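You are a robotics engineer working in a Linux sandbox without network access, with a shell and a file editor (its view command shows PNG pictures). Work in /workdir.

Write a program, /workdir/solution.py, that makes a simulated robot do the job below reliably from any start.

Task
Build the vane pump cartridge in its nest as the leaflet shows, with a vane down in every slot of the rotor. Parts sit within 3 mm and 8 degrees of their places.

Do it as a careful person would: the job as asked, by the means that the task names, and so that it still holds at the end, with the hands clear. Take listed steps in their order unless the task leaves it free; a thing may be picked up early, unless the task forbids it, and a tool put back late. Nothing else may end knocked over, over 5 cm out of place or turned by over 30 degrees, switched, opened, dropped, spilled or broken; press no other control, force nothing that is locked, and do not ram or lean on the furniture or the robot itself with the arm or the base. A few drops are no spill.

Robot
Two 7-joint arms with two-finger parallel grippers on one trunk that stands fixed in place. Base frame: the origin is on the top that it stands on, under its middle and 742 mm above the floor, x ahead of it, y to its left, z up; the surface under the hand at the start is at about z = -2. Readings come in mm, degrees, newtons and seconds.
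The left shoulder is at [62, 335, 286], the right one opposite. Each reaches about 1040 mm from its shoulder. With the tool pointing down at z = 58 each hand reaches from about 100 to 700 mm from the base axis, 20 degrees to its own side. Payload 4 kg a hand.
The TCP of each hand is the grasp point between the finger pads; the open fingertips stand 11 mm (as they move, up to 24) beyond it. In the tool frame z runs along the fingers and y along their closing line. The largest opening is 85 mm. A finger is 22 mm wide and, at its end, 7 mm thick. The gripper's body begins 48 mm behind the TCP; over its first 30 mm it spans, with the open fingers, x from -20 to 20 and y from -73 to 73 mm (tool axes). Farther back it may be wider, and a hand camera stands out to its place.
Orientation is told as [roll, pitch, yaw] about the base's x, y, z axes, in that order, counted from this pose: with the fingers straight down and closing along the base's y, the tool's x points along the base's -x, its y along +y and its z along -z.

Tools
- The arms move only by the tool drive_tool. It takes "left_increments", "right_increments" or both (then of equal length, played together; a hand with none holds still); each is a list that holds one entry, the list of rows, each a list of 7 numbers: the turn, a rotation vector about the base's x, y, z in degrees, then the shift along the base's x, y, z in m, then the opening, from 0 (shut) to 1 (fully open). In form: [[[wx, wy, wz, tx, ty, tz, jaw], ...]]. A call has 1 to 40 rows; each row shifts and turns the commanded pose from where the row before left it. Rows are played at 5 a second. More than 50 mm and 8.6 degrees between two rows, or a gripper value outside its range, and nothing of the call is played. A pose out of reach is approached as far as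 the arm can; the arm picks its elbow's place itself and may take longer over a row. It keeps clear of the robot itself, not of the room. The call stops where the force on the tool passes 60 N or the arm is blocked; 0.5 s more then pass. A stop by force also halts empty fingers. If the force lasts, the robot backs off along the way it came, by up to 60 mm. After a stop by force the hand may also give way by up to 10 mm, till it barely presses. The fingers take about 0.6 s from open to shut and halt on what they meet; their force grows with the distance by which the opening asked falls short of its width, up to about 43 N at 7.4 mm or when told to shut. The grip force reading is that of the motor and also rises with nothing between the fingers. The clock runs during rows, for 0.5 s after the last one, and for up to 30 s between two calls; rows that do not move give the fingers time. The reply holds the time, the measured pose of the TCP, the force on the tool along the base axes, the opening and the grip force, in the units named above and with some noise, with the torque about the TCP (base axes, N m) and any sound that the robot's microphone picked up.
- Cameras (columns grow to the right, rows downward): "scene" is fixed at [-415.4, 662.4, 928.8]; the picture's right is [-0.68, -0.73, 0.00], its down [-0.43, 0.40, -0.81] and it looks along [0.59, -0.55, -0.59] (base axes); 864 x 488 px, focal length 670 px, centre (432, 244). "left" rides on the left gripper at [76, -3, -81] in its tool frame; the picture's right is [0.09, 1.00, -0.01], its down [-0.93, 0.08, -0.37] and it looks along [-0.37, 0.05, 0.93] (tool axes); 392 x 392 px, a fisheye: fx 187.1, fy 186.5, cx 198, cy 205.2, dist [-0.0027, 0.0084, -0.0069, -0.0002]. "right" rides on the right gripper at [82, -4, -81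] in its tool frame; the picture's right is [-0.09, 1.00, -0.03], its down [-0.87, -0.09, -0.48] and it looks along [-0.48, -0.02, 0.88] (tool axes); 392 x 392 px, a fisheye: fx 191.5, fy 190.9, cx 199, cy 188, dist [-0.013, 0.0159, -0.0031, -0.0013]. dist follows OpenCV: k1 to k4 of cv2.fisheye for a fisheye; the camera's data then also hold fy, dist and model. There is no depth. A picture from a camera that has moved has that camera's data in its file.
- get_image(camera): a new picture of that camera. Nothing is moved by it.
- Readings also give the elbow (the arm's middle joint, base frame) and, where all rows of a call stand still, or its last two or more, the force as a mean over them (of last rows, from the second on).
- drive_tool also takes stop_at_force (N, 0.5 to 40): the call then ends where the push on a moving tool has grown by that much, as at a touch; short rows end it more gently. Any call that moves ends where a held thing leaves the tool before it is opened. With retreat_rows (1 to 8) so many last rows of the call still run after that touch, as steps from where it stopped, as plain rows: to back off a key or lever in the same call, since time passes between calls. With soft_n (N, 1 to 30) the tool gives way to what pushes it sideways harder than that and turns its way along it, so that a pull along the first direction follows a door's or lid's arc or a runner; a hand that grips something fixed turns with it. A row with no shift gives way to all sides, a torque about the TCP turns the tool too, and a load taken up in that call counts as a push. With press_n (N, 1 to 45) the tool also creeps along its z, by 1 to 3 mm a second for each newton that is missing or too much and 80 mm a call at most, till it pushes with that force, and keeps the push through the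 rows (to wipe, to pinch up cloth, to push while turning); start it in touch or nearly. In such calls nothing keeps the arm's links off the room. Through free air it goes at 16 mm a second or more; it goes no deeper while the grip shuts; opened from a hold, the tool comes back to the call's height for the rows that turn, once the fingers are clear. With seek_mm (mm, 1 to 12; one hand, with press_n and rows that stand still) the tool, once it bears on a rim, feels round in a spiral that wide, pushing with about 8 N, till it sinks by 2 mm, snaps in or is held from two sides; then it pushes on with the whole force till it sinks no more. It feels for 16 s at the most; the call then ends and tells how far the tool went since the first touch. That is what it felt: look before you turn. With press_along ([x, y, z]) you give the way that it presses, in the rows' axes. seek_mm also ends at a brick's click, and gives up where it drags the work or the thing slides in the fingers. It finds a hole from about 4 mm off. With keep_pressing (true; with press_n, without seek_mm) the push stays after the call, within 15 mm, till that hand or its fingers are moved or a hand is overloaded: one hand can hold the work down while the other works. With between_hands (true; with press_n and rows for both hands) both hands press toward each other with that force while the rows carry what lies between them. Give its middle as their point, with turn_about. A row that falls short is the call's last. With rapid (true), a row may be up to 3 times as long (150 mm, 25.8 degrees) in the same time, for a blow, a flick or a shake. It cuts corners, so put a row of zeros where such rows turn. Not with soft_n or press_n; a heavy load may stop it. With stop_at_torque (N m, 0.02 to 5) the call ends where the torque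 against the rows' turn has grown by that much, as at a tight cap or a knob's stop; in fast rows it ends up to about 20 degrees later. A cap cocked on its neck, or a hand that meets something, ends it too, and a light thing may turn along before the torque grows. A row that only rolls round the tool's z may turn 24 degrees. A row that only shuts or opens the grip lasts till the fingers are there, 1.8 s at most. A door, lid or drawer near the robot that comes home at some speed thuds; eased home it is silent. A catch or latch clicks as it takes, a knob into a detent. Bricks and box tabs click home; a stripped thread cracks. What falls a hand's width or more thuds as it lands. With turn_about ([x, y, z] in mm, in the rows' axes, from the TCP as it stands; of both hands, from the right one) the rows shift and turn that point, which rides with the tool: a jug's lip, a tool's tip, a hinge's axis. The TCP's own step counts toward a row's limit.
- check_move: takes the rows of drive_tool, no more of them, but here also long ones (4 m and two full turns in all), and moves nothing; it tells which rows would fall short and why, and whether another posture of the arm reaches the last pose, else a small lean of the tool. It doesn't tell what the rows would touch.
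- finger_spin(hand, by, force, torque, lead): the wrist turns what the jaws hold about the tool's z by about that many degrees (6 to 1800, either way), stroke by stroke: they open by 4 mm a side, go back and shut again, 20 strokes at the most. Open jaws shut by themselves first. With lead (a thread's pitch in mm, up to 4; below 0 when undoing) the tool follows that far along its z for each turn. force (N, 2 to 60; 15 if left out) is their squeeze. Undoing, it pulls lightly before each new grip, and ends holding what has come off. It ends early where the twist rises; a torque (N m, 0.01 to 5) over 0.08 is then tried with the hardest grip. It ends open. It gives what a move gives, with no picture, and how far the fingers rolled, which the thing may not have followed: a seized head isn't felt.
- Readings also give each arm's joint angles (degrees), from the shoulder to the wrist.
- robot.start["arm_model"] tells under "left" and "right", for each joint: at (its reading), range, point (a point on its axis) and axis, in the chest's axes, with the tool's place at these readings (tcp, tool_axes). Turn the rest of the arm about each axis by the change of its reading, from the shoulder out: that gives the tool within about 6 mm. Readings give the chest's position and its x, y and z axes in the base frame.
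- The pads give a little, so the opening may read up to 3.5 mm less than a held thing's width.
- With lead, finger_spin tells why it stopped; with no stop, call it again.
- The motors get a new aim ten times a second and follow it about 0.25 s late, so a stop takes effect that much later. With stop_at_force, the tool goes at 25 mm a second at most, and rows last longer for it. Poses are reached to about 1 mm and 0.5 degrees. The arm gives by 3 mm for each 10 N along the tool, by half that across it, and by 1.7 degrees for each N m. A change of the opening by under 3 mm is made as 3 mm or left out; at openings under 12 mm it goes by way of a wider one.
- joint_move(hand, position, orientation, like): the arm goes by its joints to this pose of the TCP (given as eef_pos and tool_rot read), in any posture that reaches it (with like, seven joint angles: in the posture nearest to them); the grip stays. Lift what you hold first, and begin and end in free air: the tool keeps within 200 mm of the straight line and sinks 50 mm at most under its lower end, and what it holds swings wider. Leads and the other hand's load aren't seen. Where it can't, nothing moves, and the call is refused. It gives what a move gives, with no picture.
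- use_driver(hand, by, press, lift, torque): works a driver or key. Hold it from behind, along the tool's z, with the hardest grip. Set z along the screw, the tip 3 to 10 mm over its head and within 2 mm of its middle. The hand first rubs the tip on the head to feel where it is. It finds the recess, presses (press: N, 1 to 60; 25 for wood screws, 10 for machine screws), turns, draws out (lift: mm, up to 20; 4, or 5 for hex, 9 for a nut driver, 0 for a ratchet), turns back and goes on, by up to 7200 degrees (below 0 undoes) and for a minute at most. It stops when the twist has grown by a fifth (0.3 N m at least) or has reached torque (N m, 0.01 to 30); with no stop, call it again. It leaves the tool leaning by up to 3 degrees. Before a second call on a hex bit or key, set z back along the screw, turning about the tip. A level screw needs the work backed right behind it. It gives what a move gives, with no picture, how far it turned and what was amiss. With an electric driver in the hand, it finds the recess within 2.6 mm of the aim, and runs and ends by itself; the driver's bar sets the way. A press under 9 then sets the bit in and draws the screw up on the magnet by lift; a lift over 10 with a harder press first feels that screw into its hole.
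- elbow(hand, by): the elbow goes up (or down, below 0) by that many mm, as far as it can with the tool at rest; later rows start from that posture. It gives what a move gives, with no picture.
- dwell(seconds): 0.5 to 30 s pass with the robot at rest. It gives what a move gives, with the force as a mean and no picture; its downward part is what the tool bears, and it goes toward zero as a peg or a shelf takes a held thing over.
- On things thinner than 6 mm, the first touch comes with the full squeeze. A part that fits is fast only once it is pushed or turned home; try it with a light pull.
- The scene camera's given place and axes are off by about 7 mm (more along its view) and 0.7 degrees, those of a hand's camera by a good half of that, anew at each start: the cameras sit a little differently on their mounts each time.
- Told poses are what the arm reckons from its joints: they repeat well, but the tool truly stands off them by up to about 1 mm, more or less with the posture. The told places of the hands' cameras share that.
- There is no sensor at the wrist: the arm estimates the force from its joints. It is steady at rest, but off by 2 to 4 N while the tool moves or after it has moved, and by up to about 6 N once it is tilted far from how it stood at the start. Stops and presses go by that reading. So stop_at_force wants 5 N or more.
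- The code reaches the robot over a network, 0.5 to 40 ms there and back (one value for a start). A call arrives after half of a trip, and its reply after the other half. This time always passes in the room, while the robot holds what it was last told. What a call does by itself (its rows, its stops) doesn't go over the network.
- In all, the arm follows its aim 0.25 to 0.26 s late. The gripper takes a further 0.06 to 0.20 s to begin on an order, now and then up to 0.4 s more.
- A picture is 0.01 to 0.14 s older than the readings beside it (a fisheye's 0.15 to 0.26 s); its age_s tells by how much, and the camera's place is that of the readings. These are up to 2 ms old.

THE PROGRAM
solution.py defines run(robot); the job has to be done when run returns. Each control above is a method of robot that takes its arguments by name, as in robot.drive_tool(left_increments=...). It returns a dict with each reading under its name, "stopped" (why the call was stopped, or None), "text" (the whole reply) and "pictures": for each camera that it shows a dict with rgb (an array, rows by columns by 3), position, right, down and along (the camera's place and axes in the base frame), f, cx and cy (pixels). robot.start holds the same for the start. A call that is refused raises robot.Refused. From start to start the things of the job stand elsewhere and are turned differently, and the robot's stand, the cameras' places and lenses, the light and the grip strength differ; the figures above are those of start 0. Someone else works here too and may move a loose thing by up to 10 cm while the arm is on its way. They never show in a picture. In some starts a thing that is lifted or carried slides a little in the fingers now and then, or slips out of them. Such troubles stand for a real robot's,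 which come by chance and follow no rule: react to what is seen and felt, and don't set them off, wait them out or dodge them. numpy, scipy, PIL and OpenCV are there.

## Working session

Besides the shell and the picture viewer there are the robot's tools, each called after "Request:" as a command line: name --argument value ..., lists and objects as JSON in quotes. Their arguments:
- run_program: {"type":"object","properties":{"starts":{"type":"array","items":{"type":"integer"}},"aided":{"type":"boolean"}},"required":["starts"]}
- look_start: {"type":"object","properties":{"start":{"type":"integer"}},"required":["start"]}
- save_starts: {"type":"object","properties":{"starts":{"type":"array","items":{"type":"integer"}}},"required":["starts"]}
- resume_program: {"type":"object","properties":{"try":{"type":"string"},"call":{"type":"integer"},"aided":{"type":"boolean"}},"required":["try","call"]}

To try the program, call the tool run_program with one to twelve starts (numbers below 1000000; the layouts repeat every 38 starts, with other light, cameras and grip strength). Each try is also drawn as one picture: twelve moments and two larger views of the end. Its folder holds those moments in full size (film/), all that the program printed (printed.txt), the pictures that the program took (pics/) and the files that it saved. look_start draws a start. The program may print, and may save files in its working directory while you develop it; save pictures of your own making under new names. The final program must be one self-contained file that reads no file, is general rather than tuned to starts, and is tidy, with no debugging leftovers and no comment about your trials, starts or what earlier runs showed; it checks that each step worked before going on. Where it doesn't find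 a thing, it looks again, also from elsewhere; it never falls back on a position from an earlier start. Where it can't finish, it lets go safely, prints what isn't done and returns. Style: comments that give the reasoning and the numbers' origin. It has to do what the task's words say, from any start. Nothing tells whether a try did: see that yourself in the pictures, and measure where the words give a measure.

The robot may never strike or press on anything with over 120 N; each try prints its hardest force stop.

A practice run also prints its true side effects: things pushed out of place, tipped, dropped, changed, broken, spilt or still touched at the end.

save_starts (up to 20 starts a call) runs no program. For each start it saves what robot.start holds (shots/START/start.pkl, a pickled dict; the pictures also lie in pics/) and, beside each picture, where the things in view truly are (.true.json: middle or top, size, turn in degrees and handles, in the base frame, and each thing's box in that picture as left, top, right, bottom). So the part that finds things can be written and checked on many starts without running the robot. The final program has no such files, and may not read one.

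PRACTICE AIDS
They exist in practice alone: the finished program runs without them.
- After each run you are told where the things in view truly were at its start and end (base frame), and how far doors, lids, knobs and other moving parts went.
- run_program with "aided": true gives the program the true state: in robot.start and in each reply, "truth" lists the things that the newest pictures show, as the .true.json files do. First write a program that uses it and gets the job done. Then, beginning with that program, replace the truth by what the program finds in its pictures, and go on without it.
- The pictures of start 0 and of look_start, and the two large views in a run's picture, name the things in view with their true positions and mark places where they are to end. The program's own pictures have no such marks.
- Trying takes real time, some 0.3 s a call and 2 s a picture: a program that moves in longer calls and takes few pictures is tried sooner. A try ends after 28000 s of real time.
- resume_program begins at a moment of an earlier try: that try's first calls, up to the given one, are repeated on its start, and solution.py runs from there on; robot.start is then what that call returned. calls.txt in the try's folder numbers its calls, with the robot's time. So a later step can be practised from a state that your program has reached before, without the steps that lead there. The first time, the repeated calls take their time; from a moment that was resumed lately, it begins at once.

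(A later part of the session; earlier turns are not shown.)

```bash
cd /workdir && ls && wc -l src/*.py && cat mk.sh rec.py ed.py
```

```text
base_lib.py
cal0.pkl
cal1.pkl
cal2.pkl
cam.py
data.py
dev.py
dim_f.py
dim_nest.py
dim_p.py
e1.py
e2.py
e3.py
e4.py
e5.py
ed.py
errs.py
ev.py
extract.py
inhand.py
leaf.py
mk.sh
mont.py
pics
plan.py
rec.py
rp.py
runs
shots
solution.py
src
src_013
start0
survey.py
t.py
t5.pkl
t_r1.py
t_r2.py
t_s1.py
t_s2.py
t_v1.py
t_v10.py
t_v2.py
t_v3.py
t_v4.py
t_v5.py
t_v6.py
t_v7.py
t_v8.py
t_v9.py
v
  423 src/p1_geom.py
  144 src/p2_models.py
  132 src/p3_find.py
  102 src/p4_parts.py
  177 src/p5_arm.py
  171 src/p6_bench.py
  139 src/p7_grip.py
  113 src/p8_round.py
  141 src/p9_vanes.py
   62 src/pa_run.py
 1604 total
#!/bin/bash
cd /workdir && cat src/p*.py rec.py > solution.py && python -m pyflakes solution.py 2>/dev/null | head; python -c "import runpy;runpy.run_path('solution.py')"

# ---- dev recorder
import pickle as _pk, traceback as _tb, time as _tm
_run = run
class _Rec:
    def __init__(s, robot):
        s._r = robot; s.start = robot.start; s.Refused = robot.Refused; s.log = []
    def __getattr__(s, name):
        f = getattr(s._r, name)
        def call(**kw):
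            try:
                r = f(**kw)
            except s.Refused as e:
                s.log.append((name, kw, {'refused': str(e)})); raise
            s.log.append((name, kw, r)); return r
        return call
_LOG = []
def note(*a):
    _LOG.append('[%d] ' % len(_REC.log) + ' '.join(str(np.round(x, 2)) if isinstance(x, (np.ndarray, float, np.floating)) else str(x) for x in a))
def run(robot):
    global _REC
    _REC = _Rec(robot); np.set_printoptions(suppress=True, linewidth=200)
    try:
        _run(_REC)
    except Exception:
        _LOG.append(_tb.format_exc()); print('EXC', _LOG[-1][-600:])
    finally:
        _pk.dump(dict(start=robot.start, log=_REC.log), open('rec.pkl', 'wb'))
        open('notes.txt', 'w').write('\n'.join(_LOG) + '\ncpu %.0f\n' % _tm.process_time())
def show(T): return np.r_[T[:3,3],turn_vector(T[:3,:3])]
_KEEP=[]
def keep(tag,**kw): _KEEP.append(dict(tag=tag,call=len(_REC.log),**kw))
def sub(f,*pairs):
    f='/workdir/src/'+f;import glob;f=glob.glob(f+'*')[0];s=open(f).read()
    for a,b in zip(pairs[::2],pairs[1::2]):
        assert s.count(a)==1,(f,s.count(a),a)
        s=s.replace(a,b)
    open(f,'w').write(s)
def between(f,a,b,new):
    f='/workdir/src/'+f;import glob;f=glob.glob(f+'*')[0];s=open(f).read()
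    i=s.index(a);j=s.index(b,i+1) if b else len(s)
    open(f,'w').write(s[:i]+new+s[j:])
```

```bash
cd /workdir && cat src/p1*.py src/p2*.py src/p3*.py
```

```text
import itertools
from collections import namedtuple
from operator import itemgetter

import cv2
import numpy as np
from scipy import ndimage
from scipy.spatial.transform import Rotation

UP = np.array([0.0, 0.0, 1.0])
first_of, last_of = itemgetter(0), itemgetter(-1)


# ---------------------------------------------------------------------------
# Poses (4 x 4 matrices, mm) and small helpers; angles are in degrees
# ---------------------------------------------------------------------------

def pose(place=(0, 0, 0), axes=None):
    matrix = np.eye(4)
    matrix[:3, 3] = place
    if axes is not None:
        matrix[:3, :3] = axes
    return matrix


def turn(vector):
    return cv2.Rodrigues(np.radians(np.asarray(vector, float)))[0]


def turn_vector(axes):
    return Rotation.from_matrix(axes).as_rotvec(degrees=True)


def flat_pose(place, yaw=0.0):
    return pose(place, turn([0, 0, yaw]))


def inverse(matrix):
    return pose(-matrix[:3, :3].T @ matrix[:3, 3], matrix[:3, :3].T)


def apply(matrix, points):
    return np.asarray(points, float) @ matrix[:3, :3].T + matrix[:3, 3]


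def nudged(matrix, step):
    """The pose shifted by step[:3] and turned by step[3:6], in its own axes."""
    return matrix @ pose(step[:3], turn(step[3:6]))


def shifted(matrix, shift):
    return pose(shift) @ matrix


def yaw_of(matrix):
    return np.degrees(np.arctan2(matrix[1, 0] - matrix[0, 1], matrix[0, 0] + matrix[1, 1]))


def tilt_of(matrix):
    return np.degrees(np.arccos(np.clip(matrix[2, 2], -1, 1)))


def wrap(angle, period=360.0):
    return (angle + period / 2) % period - period / 2


def heading(angle):
    angle = np.radians(angle)
    return np.stack([np.cos(angle), np.sin(angle), np.zeros_like(angle)], -1)


def length(vectors):
    return np.sqrt(np.einsum("...i,...i", vectors, vectors))


def unit(vectors):
    return vectors / (length(vectors)[..., None] + 1e-12)


def grid(xs, ys, z=0.0):
    x, y = np.meshgrid(xs, ys)
    return np.stack([x, y, np.full(x.shape, float(z))], -1)


def box_hides(eye, points, low, high):
    """Which points an axis-parallel box hides from the eye."""
    ray = points - eye
    ray = np.where(np.abs(ray) < 1e-9, 1e-9, ray)
    a, b = (np.asarray(low) - eye) / ray, (np.asarray(high) - eye) / ray
    enter, leave = np.minimum(a, b).max(-1), np.maximum(a, b).min(-1)
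    return (enter < leave) & (enter < 1) & (leave > 0)


def post_hides(eye, points, x, y, radius, foot, top):
    """Which points an upright cylinder hides from an eye above it."""
    ray = eye - points
    rise = np.maximum(ray[..., 2], 1e-6)
    first = np.maximum((foot - points[..., 2]) / rise, 0)
    last = (top - points[..., 2]) / rise
    to_axis = np.array([x, y]) - points[..., :2]
    nearest = (to_axis * ray[..., :2]).sum(-1) / ((ray[..., :2] ** 2).sum(-1) + 1e-9)
    nearest = np.clip(nearest, first, last)
    return (last > 1e-4) & (length(to_axis - nearest[..., None] * ray[..., :2]) < radius)


def fingertip(opening):
    """How far the fingertips stand beyond the TCP.

    They swing on a 57 mm parallelogram: 24 mm when shut, 11 mm when open.
    """
    sine = opening / 2 / 57.15 - 0.101
    return 24.0 + 57.15 * (np.sqrt(1 - sine ** 2) - 0.9949)


# ---------------------------------------------------------------------------
# Pictures
# ---------------------------------------------------------------------------

def camera_pose(picture):
    axes = np.stack([picture[name] for name in ("right", "down", "along")], 1)
    u, _, vt = np.linalg.svd(axes)
    return pose(picture["position"], u @ vt)


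class View:
    """A picture with its lens and its place. `arm` carries the camera, if any."""

    def __init__(self, picture, arm=None):
        self.rgb = np.asarray(picture["rgb"], np.float32)
        self.smooth = cv2.GaussianBlur(self.rgb, (0, 0), 0.6)
        self.focal = np.array([picture["f"], picture.get("fy", picture["f"])])
        self.centre = np.array([picture["cx"], picture["cy"]])
        self.dist = picture["dist"] if picture.get("model") == "fisheye" else None
        self.told = camera_pose(picture)
        self.arm = arm
        self.fields = {}
        if arm is not None:
            self.tool = self.told @ inverse(arm.told_mount)
            self.opening = arm.opening

    @property
    def camera(self):
        return self.told if self.arm is None else self.tool @ self.arm.mount

    def pixels(self, local):
        """Pixels of points given in the camera's own axes."""
        if self.dist is None:
            return self.centre + self.focal * local[..., :2] / np.maximum(local[..., 2:], 1.0)
        off_axis = length(local[..., :2]) + 1e-9
        angle = np.arctan2(off_axis, local[..., 2])
        square = np.minimum(angle * angle, 2.0)
        k = self.dist
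        bent = angle * (1 + square * (k[0] + square * (k[1] + square * (k[2] + square * k[3]))))
        return self.centre + self.focal * local[..., :2] * (bent / off_axis)[..., None]

    def project(self, points):
        return self.pixels(apply(inverse(self.camera), points))

    def shows(self, points, mind_gripper=True):
        """Which points lie in the picture and not behind the camera's own gripper."""
        pixels = self.project(points)
        size = np.array(self.rgb.shape[1::-1])
        seen = ((pixels > 3) & (pixels < size - 4)).all(-1)
        if self.dist is not None:  # the fisheye's disc ends about 1.1 rad off its axis
            seen &= length((pixels - self.centre) / self.focal) < 1.04
        if self.arm is not None and mind_gripper:
            eye, local = self.arm.mount[:3, 3], apply(inverse(self.tool), points)
            half, tip = self.opening / 2, fingertip(self.opening)
            seen &= ~box_hides(eye, local, (-22, -75, -150), (22, 75, tip - 36))
            for side in ((1, 1, 1), (1, -1, 1)):
                seen &= ~box_hides(eye * side, local * side,
                                   (-12, half - 1, -60), (12, half + 9, tip + 1.5))
                seen &= ~box_hides(eye * side, local * side,
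                                   (-12, half + 5, -60), (12, half + 17, tip - 6))
        return seen

    def colours(self, points):
        return lookup(self.smooth, self.project(points))

    def edge_match(self, points, along, blur):
        """From -1 to 1: how well the picture shows edges through the points along `along`."""
        if blur not in self.fields:
            self.fields[blur] = cv2.GaussianBlur(edge_field(self.smooth), (0, 0), blur)
        pixels = self.project(points)
        x, y = np.moveaxis(unit(self.project(points + 0.1 * along) - pixels), -1, 0)
        field = lookup(self.fields[blur], pixels, cv2.INTER_LINEAR)
        return field[..., 0] * (y * y - x * x) - field[..., 1] * 2 * x * y


def edge_field(rgb):
    """The gradient's direction as a doubled angle, so that both signs count alike.

    Its length levels off, so that a faint edge counts nearly as much as a stark one.
    """
    dx, dy = (cv2.Scharr(rgb, cv2.CV_32F, *order) / 32 for order in ((1, 0), (0, 1)))
    field = np.stack([(dx * dx - dy * dy).mean(-1), (2 * dx * dy).mean(-1)], -1)
    strength = np.sqrt(length(field))[..., None]
    return field / (strength * strength + 6 * strength + 6)


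def lookup(image, pixels, how=cv2.INTER_CUBIC):
    """The image's values at any array of pixel positions."""
    flat = pixels.reshape(-1, 2).astype(np.float32)
    count = len(flat)
    flat = np.concatenate([flat, np.zeros((1024 - count % 1024, 2), np.float32)])
    values = cv2.remap(image, flat.reshape(-1, 1024, 2), None, how)
    return values.reshape(len(flat), -1)[:count].reshape(pixels.shape[:-1] + image.shape[2:])


# ---------------------------------------------------------------------------
# Edge models and how they are fitted to pictures
# ---------------------------------------------------------------------------

class Edges:
    """Sample points on a thing's edges, in its own frame.

    across: the direction across the edge, in the face that it bounds.
    wall:   from the edge to the other end of the wall below it.
    sign:   +1 where the picture gets lighter along `across`, -1 darker, 0 either.
    posts:  upright cylinders (x, y, radius, foot, top) that may hide samples.
    boxes:  likewise, boxes (low corner, high corner).
    """

    def __init__(self, points, along, across, wall=0.0, sign=0, posts=(), boxes=()):
        self.points = np.asarray(points, float)
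        self.along = np.broadcast_to(along, self.points.shape)
        self.across = np.broadcast_to(across, self.points.shape)
        self.wall = np.broadcast_to(wall, len(self.points))
        self.sign = np.broadcast_to(sign, len(self.points))
        self.posts, self.boxes = list(posts), list(boxes)

    @staticmethod
    def join(pieces, scale=1.0, posts=(), boxes=()):
        def all_of(name):
            return np.concatenate([getattr(piece, name) for piece in pieces])
        return Edges(all_of("points") * scale, all_of("along"), all_of("across"),
                     all_of("wall") * scale, all_of("sign"),
                     [np.multiply(post, scale) for post in posts],
                     [np.multiply(box, scale) for box in boxes])


def arc(x, y, z, radius, count, span=(0, 360), hole=False, **more):
    angles = span[0] + (span[1] - span[0]) * (np.arange(count) + 0.5) / count
    out = heading(angles)
    return Edges((x, y, z) + radius * out, heading(angles + 90), -out if hole else out, **more)


def line(start, end, across, count, **more):
    start, end = np.asarray(start, float), np.asarray(end, float)
    share = (np.arange(count)[:, None] + 0.5) / count
    return Edges(start + share * (end - start), unit(end - start), np.asarray(across, float), **more)


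def visible_samples(view, edges, place, mind_gripper=True):
    """Samples that show as clean edges: (indices, pixels, pixel normals)."""
    eye = apply(inverse(place), view.camera[:3, 3])
    points = apply(place, edges.points)
    seen = view.shows(points, mind_gripper)
    for post in edges.posts:
        seen &= ~post_hides(eye, edges.points, *post)
    for box in edges.boxes:
        seen &= ~box_hides(eye, edges.points, *box)
    pixels = view.project(points)
    along = unit(view.project(apply(place, edges.points + 0.1 * edges.along)) - pixels)
    normals = along[:, ::-1] * (1, -1)
    across = view.project(apply(place, edges.points + 0.1 * edges.across)) - pixels
    normals *= np.where((normals * across).sum(-1) < 0, -1, 1)[:, None]
    # A wall that shows as a sliver blurs into the edge above it and shifts it.
    foot = view.project(apply(place, edges.points - edges.wall[:, None] * UP))
    sliver = ((foot - pixels) * normals).sum(-1)
    seen &= (sliver < 0.5) | (sliver > 3.0)
    index = np.flatnonzero(seen)
    return index, pixels[index], normals[index]


def edge_profiles(view, pixels, normals, sign, offsets):
    """Colour gradient (grey levels a pixel) at offsets along each normal."""
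    step = offsets[1] - offsets[0]
    stations = np.append(offsets - step / 2, offsets[-1] + step / 2)
    spots = pixels[:, None] + stations[:, None] * normals[:, None]
    along = normals[:, None, ::-1] * (1, -1)
    colours = sum(lookup(view.smooth, spots + k * along) for k in (-1, 0, 1)) / 3
    change = np.diff(colours, axis=1) / step
    strength = length(change) / np.sqrt(3)
    return np.where(sign[:, None] * change.sum(-1) < 0, 0, strength)


class Matches:
    """Where a picture shows the edges that a model expects within `reach` pixels."""

    def __init__(self, view, edges, place, reach, mind_gripper=True):
        index, pixels, normals = visible_samples(view, edges, place, mind_gripper)
        offsets = np.arange(-reach - 0.5, reach + 0.51, 0.5)
        strength = edge_profiles(view, pixels, normals, edges.sign[index], offsets)
        inner = strength[:, 1:-1]
        peaks = (inner >= strength[:, :-2]) & (inner > strength[:, 2:])
        merit = peaks * inner * np.exp(-0.5 * (offsets[1:-1] / reach) ** 2)
        rows, best = np.arange(len(index)), merit.argmax(1)
        before, at, after = (strength[rows, best + k] for k in range(3))
        vertex = 0.5 * (before - after) / np.minimum(before - 2 * at + after, -1e-6)
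        offset = offsets[best + 1] + 0.5 * np.clip(vertex, -0.5, 0.5)
        found = peaks[rows, best] & (at > 2.5)  # grain alone gives 1 to 2 levels a pixel
        self.view, self.expected = view, len(index)
        self.index, self.normals = index[found], normals[found]
        self.pixels = (pixels + offset[:, None] * normals)[found]
        self.weight = np.minimum(at[found] / 10, 1)

    def misses(self, in_camera, points):
        """Pixels by which the model, at this pose in the camera's axes, misses the edges."""
        pixels = self.view.pixels(apply(in_camera, points[self.index]))
        return ((pixels - self.pixels) * self.normals).sum(-1)


EDGE_NOISE = 0.3  # pixels


def solve(misses, weight, values, spread, tolerance, rounds=3):
    """Robust Gauss-Newton steps. `spread` is how far each value may stray from zero."""
    values, spread = np.array(values, float), np.asarray(spread, float)
    free = np.flatnonzero(spread > 0)
    now = misses(values)
    steps = np.minimum(spread, 1.0) * 1e-3
    slopes = np.stack([(misses(values + steps[k] * (np.arange(len(values)) == k)) - now) / steps[k]
                       for k in free], 1)
    for _ in range(rounds):
        trust = weight / (1 + (now / tolerance) ** 2) ** 2 / EDGE_NOISE ** 2
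        normal = slopes.T @ (slopes * trust[:, None]) + np.diag(spread[free] ** -2)
        pull = slopes.T @ (trust * now) + values[free] / spread[free] ** 2
        values[free] -= np.linalg.solve(normal, pull)
        now = misses(values)
    return values, now


def fit_pose(views, edges, start, spread, reaches=(5, 3, 2, 1.5), in_hand=False):
    """Fit a model to pictures: (pose, share of its visible edges that were found).

    With in_hand the pose is in the tool's frame, else in the base frame.
    """
    step, share = np.zeros(6), 0.0
    frames = [view.tool if in_hand else np.eye(4) for view in views]
    lenses = [inverse(view.camera) @ frame for view, frame in zip(views, frames)]
    for reach in reaches:
        place = nudged(start, step)
        found = [Matches(view, edges, frame @ place, reach) for view, frame in zip(views, frames)]
        weight = np.concatenate([m.weight for m in found])
        if len(weight) < 8:
            return place, 0.0

        def misses(trial):
            moved = nudged(start, trial)
            return np.concatenate([m.misses(lens @ moved, edges.points)
                                   for m, lens in zip(found, lenses)])

        step, left = solve(misses, weight, step, spread, 0.6 * reach)
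        share = (np.abs(left) < 0.7).sum() / sum(m.expected for m in found)
    return nudged(start, step), share


def match_scores(view, edges, start, steps, blur, mind_gripper=True):
    """The mean edge match of a model at the start pose nudged by each of the steps."""
< truncated lines 361-392 >
...rees off the vertical.
    Returns the best score and the best yaw for each place.
    """
    upright = edges.along[:, 2] ** 2 > 0.5
    layers = sorted(set(zip(edges.points[:, 2].round(3), upright)))
    diagonals = heading(np.array([0.0, 45.0])) @ frame[:3, :3].T
    maps = []
    for z, stands in layers:
        points = apply(frame, grid(xs, ys, z))
        ways = UP[None] if stands else diagonals
        total, count = np.zeros((len(ways), len(ys), len(xs))), np.full((len(ys), len(xs)), 0.5)
        for view in views:
            ray = view.camera[:3, 3] - points
            near = length(ray[..., :2]) < ray[..., 2] * np.tan(np.radians(steepest))
            near[near] = view.shows(points[near])
            total[:, near] += view.edge_match(points[near], ways[:, None], blur)
            count += near
        maps.append((total / count).astype(np.float32))
    pitch = xs[1] - xs[0]
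    half = int(length(edges.points[:, :2]).max() / pitch) + 2
    cells = np.arange(-half, half + 1)
    scores = np.zeros((len(yaws), len(ys), len(xs)))
    for score, yaw in zip(scores, yaws):
        points, along = edges.points @ turn(yaw * UP).T, edges.along @ turn(yaw * UP).T
        columns, rows = (np.maximum(1 - np.abs(points[:, [k]] / pitch - cells), 0) for k in (0, 1))
        doubled = [along[:, 0] ** 2 - along[:, 1] ** 2, 2 * along[:, 0] * along[:, 1]]
        for (z, stands), layer in zip(layers, maps):
            own = (points[:, 2].round(3) == z) & (upright == stands)
            for image, weight in zip(layer, [1.0] if stands else doubled):
                score += cv2.filter2D(image, -1, (rows.T * (own * weight)) @ columns,
                                      borderType=cv2.BORDER_CONSTANT)
    return scores.max(0) / len(edges.points), np.asarray(yaws)[scores.argmax(0)]


# ---------------------------------------------------------------------------
# The kit. Sizes are measured from pictures, for a kit of scale 1 (board 600 mm
# long); the scale is found anew each time. The nest's frame has its origin on
# the board under the shaft, x through the dowels toward the vane racks and y
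# toward the leaflet. A round part's origin is the middle of its underside.
# ---------------------------------------------------------------------------

BOARD_X, BOARD_Y, BOARD_THICK = (-300, 300), (-185, 95), 12
NEST_HALF, NEST_TOP = (50, 43), 10
BOLTS = [(x, y) for x in (-42, 42) for y in (-35, 35)]
RADIUS = 29                       # base plate, cam ring and top plate
PLATE_TOP, ROTOR_TOP = 16, 40     # rotor and ring stand on the base plate
PART_HEIGHT, PUMP_TOP = 24, 64
DOWEL_AT, DOWEL_RADIUS, DOWEL_TOP = 24.8, 1.9, 50
SHAFT_RADIUS, SHAFT_TOP = 4.2, 56
ROTOR_RADIUS, HUB_RADIUS, FLANGE_TOP = 19.8, 13.5, 12
SLOT_ANGLES = 22.5 + 45 * np.arange(8)
SLOT_ROOT, SLOT_HALF = 9.0, 1.67
VANE = np.array([10.15, 2.6, 23.6])   # its frame has the origin in its middle
RACKS = [(177.5, 0), (177.5, -80)]
RACK_HALF, RACK_TOP = (85.6, 13.1), 7.3
RACK_SLOTS = [(x, y) for _, y in RACKS for x in (110, 155, 200, 245)]

# Shaft and dowels, with a margin for blur, as they hide what lies behind them.
PINS = [(0, 0, 7.5, PLATE_TOP, SHAFT_TOP + 1)] + [
    (x, 0, 3.5, PLATE_TOP, DOWEL_TOP + 1) for x in (-DOWEL_AT, DOWEL_AT)]


def bore_radius(angle):
    """The cam ring's bore is oval, and narrowest toward the dowels."""
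    return 21.52 - 1.17 * np.cos(np.radians(2 * angle))


def bolt_pieces():
    return [arc(x, y, 10.8, 5.25, 12, sign=-1) for x, y in BOLTS]


def port_pieces():
    """The four dark kidney ports of the base plate."""
    pieces = []
    for middle in (45, 135, 225, 315):
        for side in (1, -1):
            pieces.append(arc(0, 0, PLATE_TOP, 16.95 + side * 1.73, 6,
                              (middle - 16, middle + 16), sign=side))
            x, y, _ = 16.95 * heading(middle + side * 16.2)
            end = middle + side * 106.2
            pieces.append(arc(x, y, PLATE_TOP, 1.73, 3, (end - 50, end + 50), sign=1))
    return pieces


def rotor_pieces(z):
    pieces = []
    for angle in SLOT_ANGLES:
        out, aside = heading(angle), heading(angle + 90)
        for side in (1, -1):
            flank = side * SLOT_HALF * aside + z * UP
            pieces.append(line(flank + 10.5 * out, flank + 18 * out, -side * aside, 5))
        root = SLOT_ROOT * out + z * UP
        pieces.append(line(root - 0.6 * aside, root + 0.6 * aside, out, 2))
    return pieces


def nest_edges(scale):
    heads = [(x, y, 4.6, 11, 15) for x, y in BOLTS]
    return Edges.join(bolt_pieces() + port_pieces(), scale, PINS + heads)


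def rotor_edges(scale):
    pieces = rotor_pieces(PART_HEIGHT)
    for angle in np.arange(0.0, 360, 45):
        pieces.append(arc(0, 0, PART_HEIGHT, 19.3, 5, (angle - 15, angle + 15), wall=PART_HEIGHT))
    for angle in np.arange(0.0, 360, 90):
        middle, aside = 4.78 * heading(angle) + PART_HEIGHT * UP, 3.5 * heading(angle + 90)
        pieces.append(line(middle - aside, middle + aside, -heading(angle), 6, sign=-1))
    return Edges.join(pieces, scale)


def ring_edges(scale):
    angles = np.arange(0, 360, 7.5)
    bore = Edges(heading(angles) * bore_radius(angles)[:, None] + PART_HEIGHT * UP,
                 heading(angles + 90), -heading(angles), wall=PART_HEIGHT)
    holes = [arc(x, 0, PART_HEIGHT, 2.0, 12, hole=True, sign=-1) for x in (-DOWEL_AT, DOWEL_AT)]
    return Edges.join([arc(0, 0, PART_HEIGHT, 28.74, 60, wall=PART_HEIGHT), bore] + holes, scale)


def cover_edges(scale):
    holes = [arc(x, 0, FLANGE_TOP, 2.2, 12, hole=True, sign=-1) for x in (-DOWEL_AT, DOWEL_AT)]
    rim = arc(0, 0, FLANGE_TOP, 28.65, 60, wall=FLANGE_TOP)
    bore = arc(0, 0, PART_HEIGHT, 4.65, 20, hole=True, sign=-1)
    hub = (0, 0, HUB_RADIUS + 1, FLANGE_TOP, PART_HEIGHT - 0.1)
    return Edges.join([rim, bore] + holes, scale, [hub])


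def block_edges(size, scale, hidden_foot=0.0):
    """The top and the upright edges of a block; its origin is in its middle."""
    half = np.asarray(size) / 2
    corners = [half * (x, y, 1) for x, y in ((1, 1), (-1, 1), (-1, -1), (1, -1))]
    pieces = []
    for corner, after in zip(corners, corners[1:] + corners[:1]):
        inset = 0.6 * unit(after - corner)
        count = int(np.clip(length(after - corner) / 1.6, 3, 10))
        pieces.append(line(corner + inset, after - inset, unit((corner + after) * (1, 1, 0)), count))
        if size[2] - hidden_foot > 5:
            foot = corner - (size[2] - hidden_foot) * UP
            pieces.append(line(foot, corner - UP, unit(corner * (1, 1, 0)), 6))
    return Edges.join(pieces, scale, boxes=[(0.05 - half, half - 0.05)])


def finger_edges(opening):
    """The outline of the finger pads and of their grey backing, in the tool's frame."""
    if opening < 0.5:
        opening = -1.9  # shut on nothing, the pads press into each other
    lines = [((11.12, 2.5, -3.4), (11.12, 5.5, -3.4), (0, 0, 1), 4, 0),
             ((11.12, 6.7, -34), (11.12, 6.7, -15), (0, 1, 0), 10, -1),
             ((7.08, 13.41, -31), (7.08, 13.41, -15), (0, 1, 0), 10, 1)]
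    if opening > 30:  # the pads' inner faces show
        lines += [((-10.84, 0.14, -33), (-10.84, 0.14, -6), (-1, 0, 0), 10, 1),
                  ((-7, 0.14, 0), (7, 0.14, 0), (0, 0, 1), 8, 1),
                  ((11.12, 1.5, -34), (11.12, 1.5, -6), (0, 1, 0), 12, 1)]
    if opening < 60:
        lines.append(((7.08, 8.5, -6.58), (7.08, 10.5, -6.58), (0, 0, 1), 2, 1))
    tip = np.array([0, opening / 2, fingertip(opening)])
    return Edges.join([line((tip + start) * side, (tip + end) * side, np.multiply(across, side),
                            count, sign=sign)
                       for start, end, across, count, sign in lines
                       for side in ((1, 1, 1), (1, -1, 1))])


def vane_edges(scale):
    return block_edges(VANE, scale, hidden_foot=RACK_TOP + 1)


# symmetry: the turn after which it looks the same; radius, face: of its widest face from above;
# width, depth: where it is gripped; meets, seat: its underside's height at the pins and at home.
Part = namedtuple("Part", "name edges symmetry radius face bronze width depth meets seat")
ROTOR = Part("rotor", rotor_edges, 90, ROTOR_RADIUS, PART_HEIGHT, False,
             2 * ROTOR_RADIUS, 15, SHAFT_TOP, PLATE_TOP)
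RING = Part("cam ring", ring_edges, 180, RADIUS, PART_HEIGHT, False,
            2 * RADIUS, 15, DOWEL_TOP, PLATE_TOP)
COVER = Part("top port plate", cover_edges, 180, RADIUS, FLANGE_TOP, True,
             2 * HUB_RADIUS, 9, SHAFT_TOP, ROTOR_TOP)
PARTS = [ROTOR, RING, COVER]


# ---------------------------------------------------------------------------
# Finding things
# ---------------------------------------------------------------------------

def warmth(colours):
    """Red against blue, whatever the light: about -0.4 on the board, 0.8 on bronze."""
    colours = np.maximum(colours, 0) + 8
    return np.log(colours[..., 0] / colours[..., 2])


def lightness(colours):
    return np.log(np.maximum(colours, 0).mean(-1) + 8)


def peaks(score, apart, count, least):
    """(row, column) of the highest local maxima."""
    tops = np.argwhere((score == ndimage.maximum_filter(score, apart)) & (score > least))
    return sorted(map(tuple, tops), key=lambda top: -score[top])[:count]


def spot_nest(view):
    """The nest by its colours: (score up to 1, pose, scale).

    It is a bronze disc on a grey block with four light bolts, on a blue board,
    with two white racks on one side. The board's top is within 10 mm of z = 8.
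    """
    floor = grid(np.arange(60, 950, 3.0), np.arange(-900, 900, 3.0), 22)
    warm = np.where(view.shows(floor), np.clip(warmth(view.colours(floor)), -0.3, 0.6), 0)
    discs = ndimage.gaussian_filter(warm, 5) - ndimage.gaussian_filter(warm, 14)
    around = heading(np.arange(0, 360, 30.0))
    corners = np.array([(x, y, 0) for x in (-1, 1) for y in (-1, 1)])
    along_racks = np.arange(98, 260, 22.5)
    patches = dict(
        plate=22 * around + PLATE_TOP * UP,
        block=np.concatenate([corners * (x, y, 0) for x, y in ((43, 10), (43, 23), (29, 36), (10, 37))])
        + NEST_TOP * UP,
        bolts=corners * (42, 35, 0) + 13 * UP,
        beside=np.concatenate([corners * (x, y, 0) for x, y in ((66, 10), (66, 40), (45, 58), (15, 58))]),
        racks=grid(along_racks, [-88, -72, -8, 8], RACK_TOP).reshape(-1, 3),
        lanes=grid(along_racks, [-115, -40, 38]).reshape(-1, 3),
        board=grid(np.arange(-240, 241, 60), [-130, -70, 70]).reshape(-1, 3))

    def scores(trials):
        """Trials are rows of x, y, yaw and scale."""
        turns = Rotation.from_rotvec(trials[:, 2:3] * UP, degrees=True).as_matrix()
        origins = np.c_[trials[:, :2], np.full(len(trials), 8.0)]
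        seen = {name: view.colours(points @ turns.transpose(0, 2, 1) * trials[:, 3, None, None]
                                   + origins[:, None])
                for name, points in patches.items()}

        def excess(measure, first, second, plenty):
            base = np.median(measure(seen[second]), axis=1, keepdims=True)
            return np.tanh((measure(seen[first]) - base) / plenty).mean(1)

        return np.mean([excess(warmth, "plate", "block", 0.3), excess(warmth, "block", "beside", 0.15),
                        excess(lightness, "bolts", "block", 0.4), excess(lightness, "racks", "lanes", 0.3),
                        -excess(warmth, "board", "block", 0.15)], 0)

    best = (0.0, None, 1.0)
    for row, column in peaks(discs, 15, 5, 0.1):
        trial = np.array([*floor[row, column, :2], 0, 1])
        for steps in (((-4, 0, 4), (-4, 0, 4), np.arange(0, 360, 5), (-0.08, 0, 0.08)),
                      ((-2, 0, 2), (-2, 0, 2), np.arange(-4, 5, 2), np.arange(-0.06, 0.07, 0.03)),
                      ((-1, 0, 1), (-1, 0, 1), (-1, 0, 1), (-0.015, 0, 0.015))):
            trials = trial + np.array(list(itertools.product(*steps)))
            score = scores(trials)
            trial = trials[score.argmax()]
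        if score.max() > best[0]:
            best = (score.max(), flat_pose((*trial[:2], 8), trial[2]), trial[3])
    return best


def seat_camera(arm, views):
    """Roughly correct where the hand camera sits, from where it sees its own fingers."""
    arm.mount = arm.told_mount
    aside, ahead = np.arange(-10, 10.1, 1.25), np.arange(-20, 20.1, 2)
    shifts = np.array(list(itertools.product(aside, aside, ahead))) @ arm.told_mount[:3, :3].T
    steps = np.c_[-shifts, np.zeros_like(shifts)]
    scores = sum(match_scores(view, finger_edges(view.opening), view.tool, steps, 1.0, False)
                 for view in views)
    arm.mount = shifted(arm.told_mount, shifts[scores.argmax()])


def calibrate(arm, views, nest, scale):
    """Fit the camera's seat, the nest's pose and the kit's scale to several views of the nest.

    The fingers tell where the camera sits, the steps between the views how it is
    turned and how far away, and so how large, the nest is. `nest` and `scale` need
    to be right only as the first view sees them.
    Returns (nest, scale, share of the nest's edges found).
    """
    eye, still = views[0].camera[:3, 3], np.zeros((1, 6))

    def at_depth(factor):
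        return pose(eye + factor * (nest[:3, 3] - eye), nest[:3, :3]), scale * factor

    def agreement(factor):
        place, size = at_depth(factor)
        return sum(match_scores(view, nest_edges(size), place, still, 1.0)[0] for view in views)

    nest, scale = at_depth(max(np.arange(0.85, 1.15, 0.01), key=agreement))
    fingers = [finger_edges(view.opening) for view in views]
    unit_points = nest_edges(1.0).points

    def state(values):
        return nudged(arm.told_mount, values[:6]), nudged(nest, values[6:12]), scale + values[12] / 100

    values = np.zeros(13)
    values[:3] = apply(inverse(arm.told_mount), arm.mount[:3, 3])
    spread = [4, 4, 8, 0.4, 0.4, 0.4, 5, 5, 5, 0.1, 0.1, 3, 5]
    for reach in (4, 3, 2, 2, 1.5, 1.5):
        arm.mount, place, size = state(values)
        on_nest = [Matches(view, nest_edges(size), place, reach) for view in views]
        on_fingers = [Matches(view, edges, view.tool, min(reach, 2.5), False)
                      for view, edges in zip(views, fingers)]

        def misses(trial):
            mount, place, size = state(trial)
            return np.concatenate(
                [m.misses(inverse(m.view.tool @ mount) @ place, unit_points * size) for m in on_nest]
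                + [m.misses(inverse(mount), edges.points) for m, edges in zip(on_fingers, fingers)])

        weight = np.concatenate([m.weight for m in on_nest + on_fingers])
        values, left = solve(misses, weight, values, spread, 0.6 * reach)
    arm.mount, place, size = state(values)
    hits = np.abs(left) < 0.7
    split = sum(len(m.weight) for m in on_nest)
    share = min(hits[:split].sum() / max(1, sum(m.expected for m in on_nest)),
                hits[split:].sum() / max(1, sum(m.expected for m in on_fingers)))
    return flat_pose(place[:3, 3], yaw_of(place)), size, share
```

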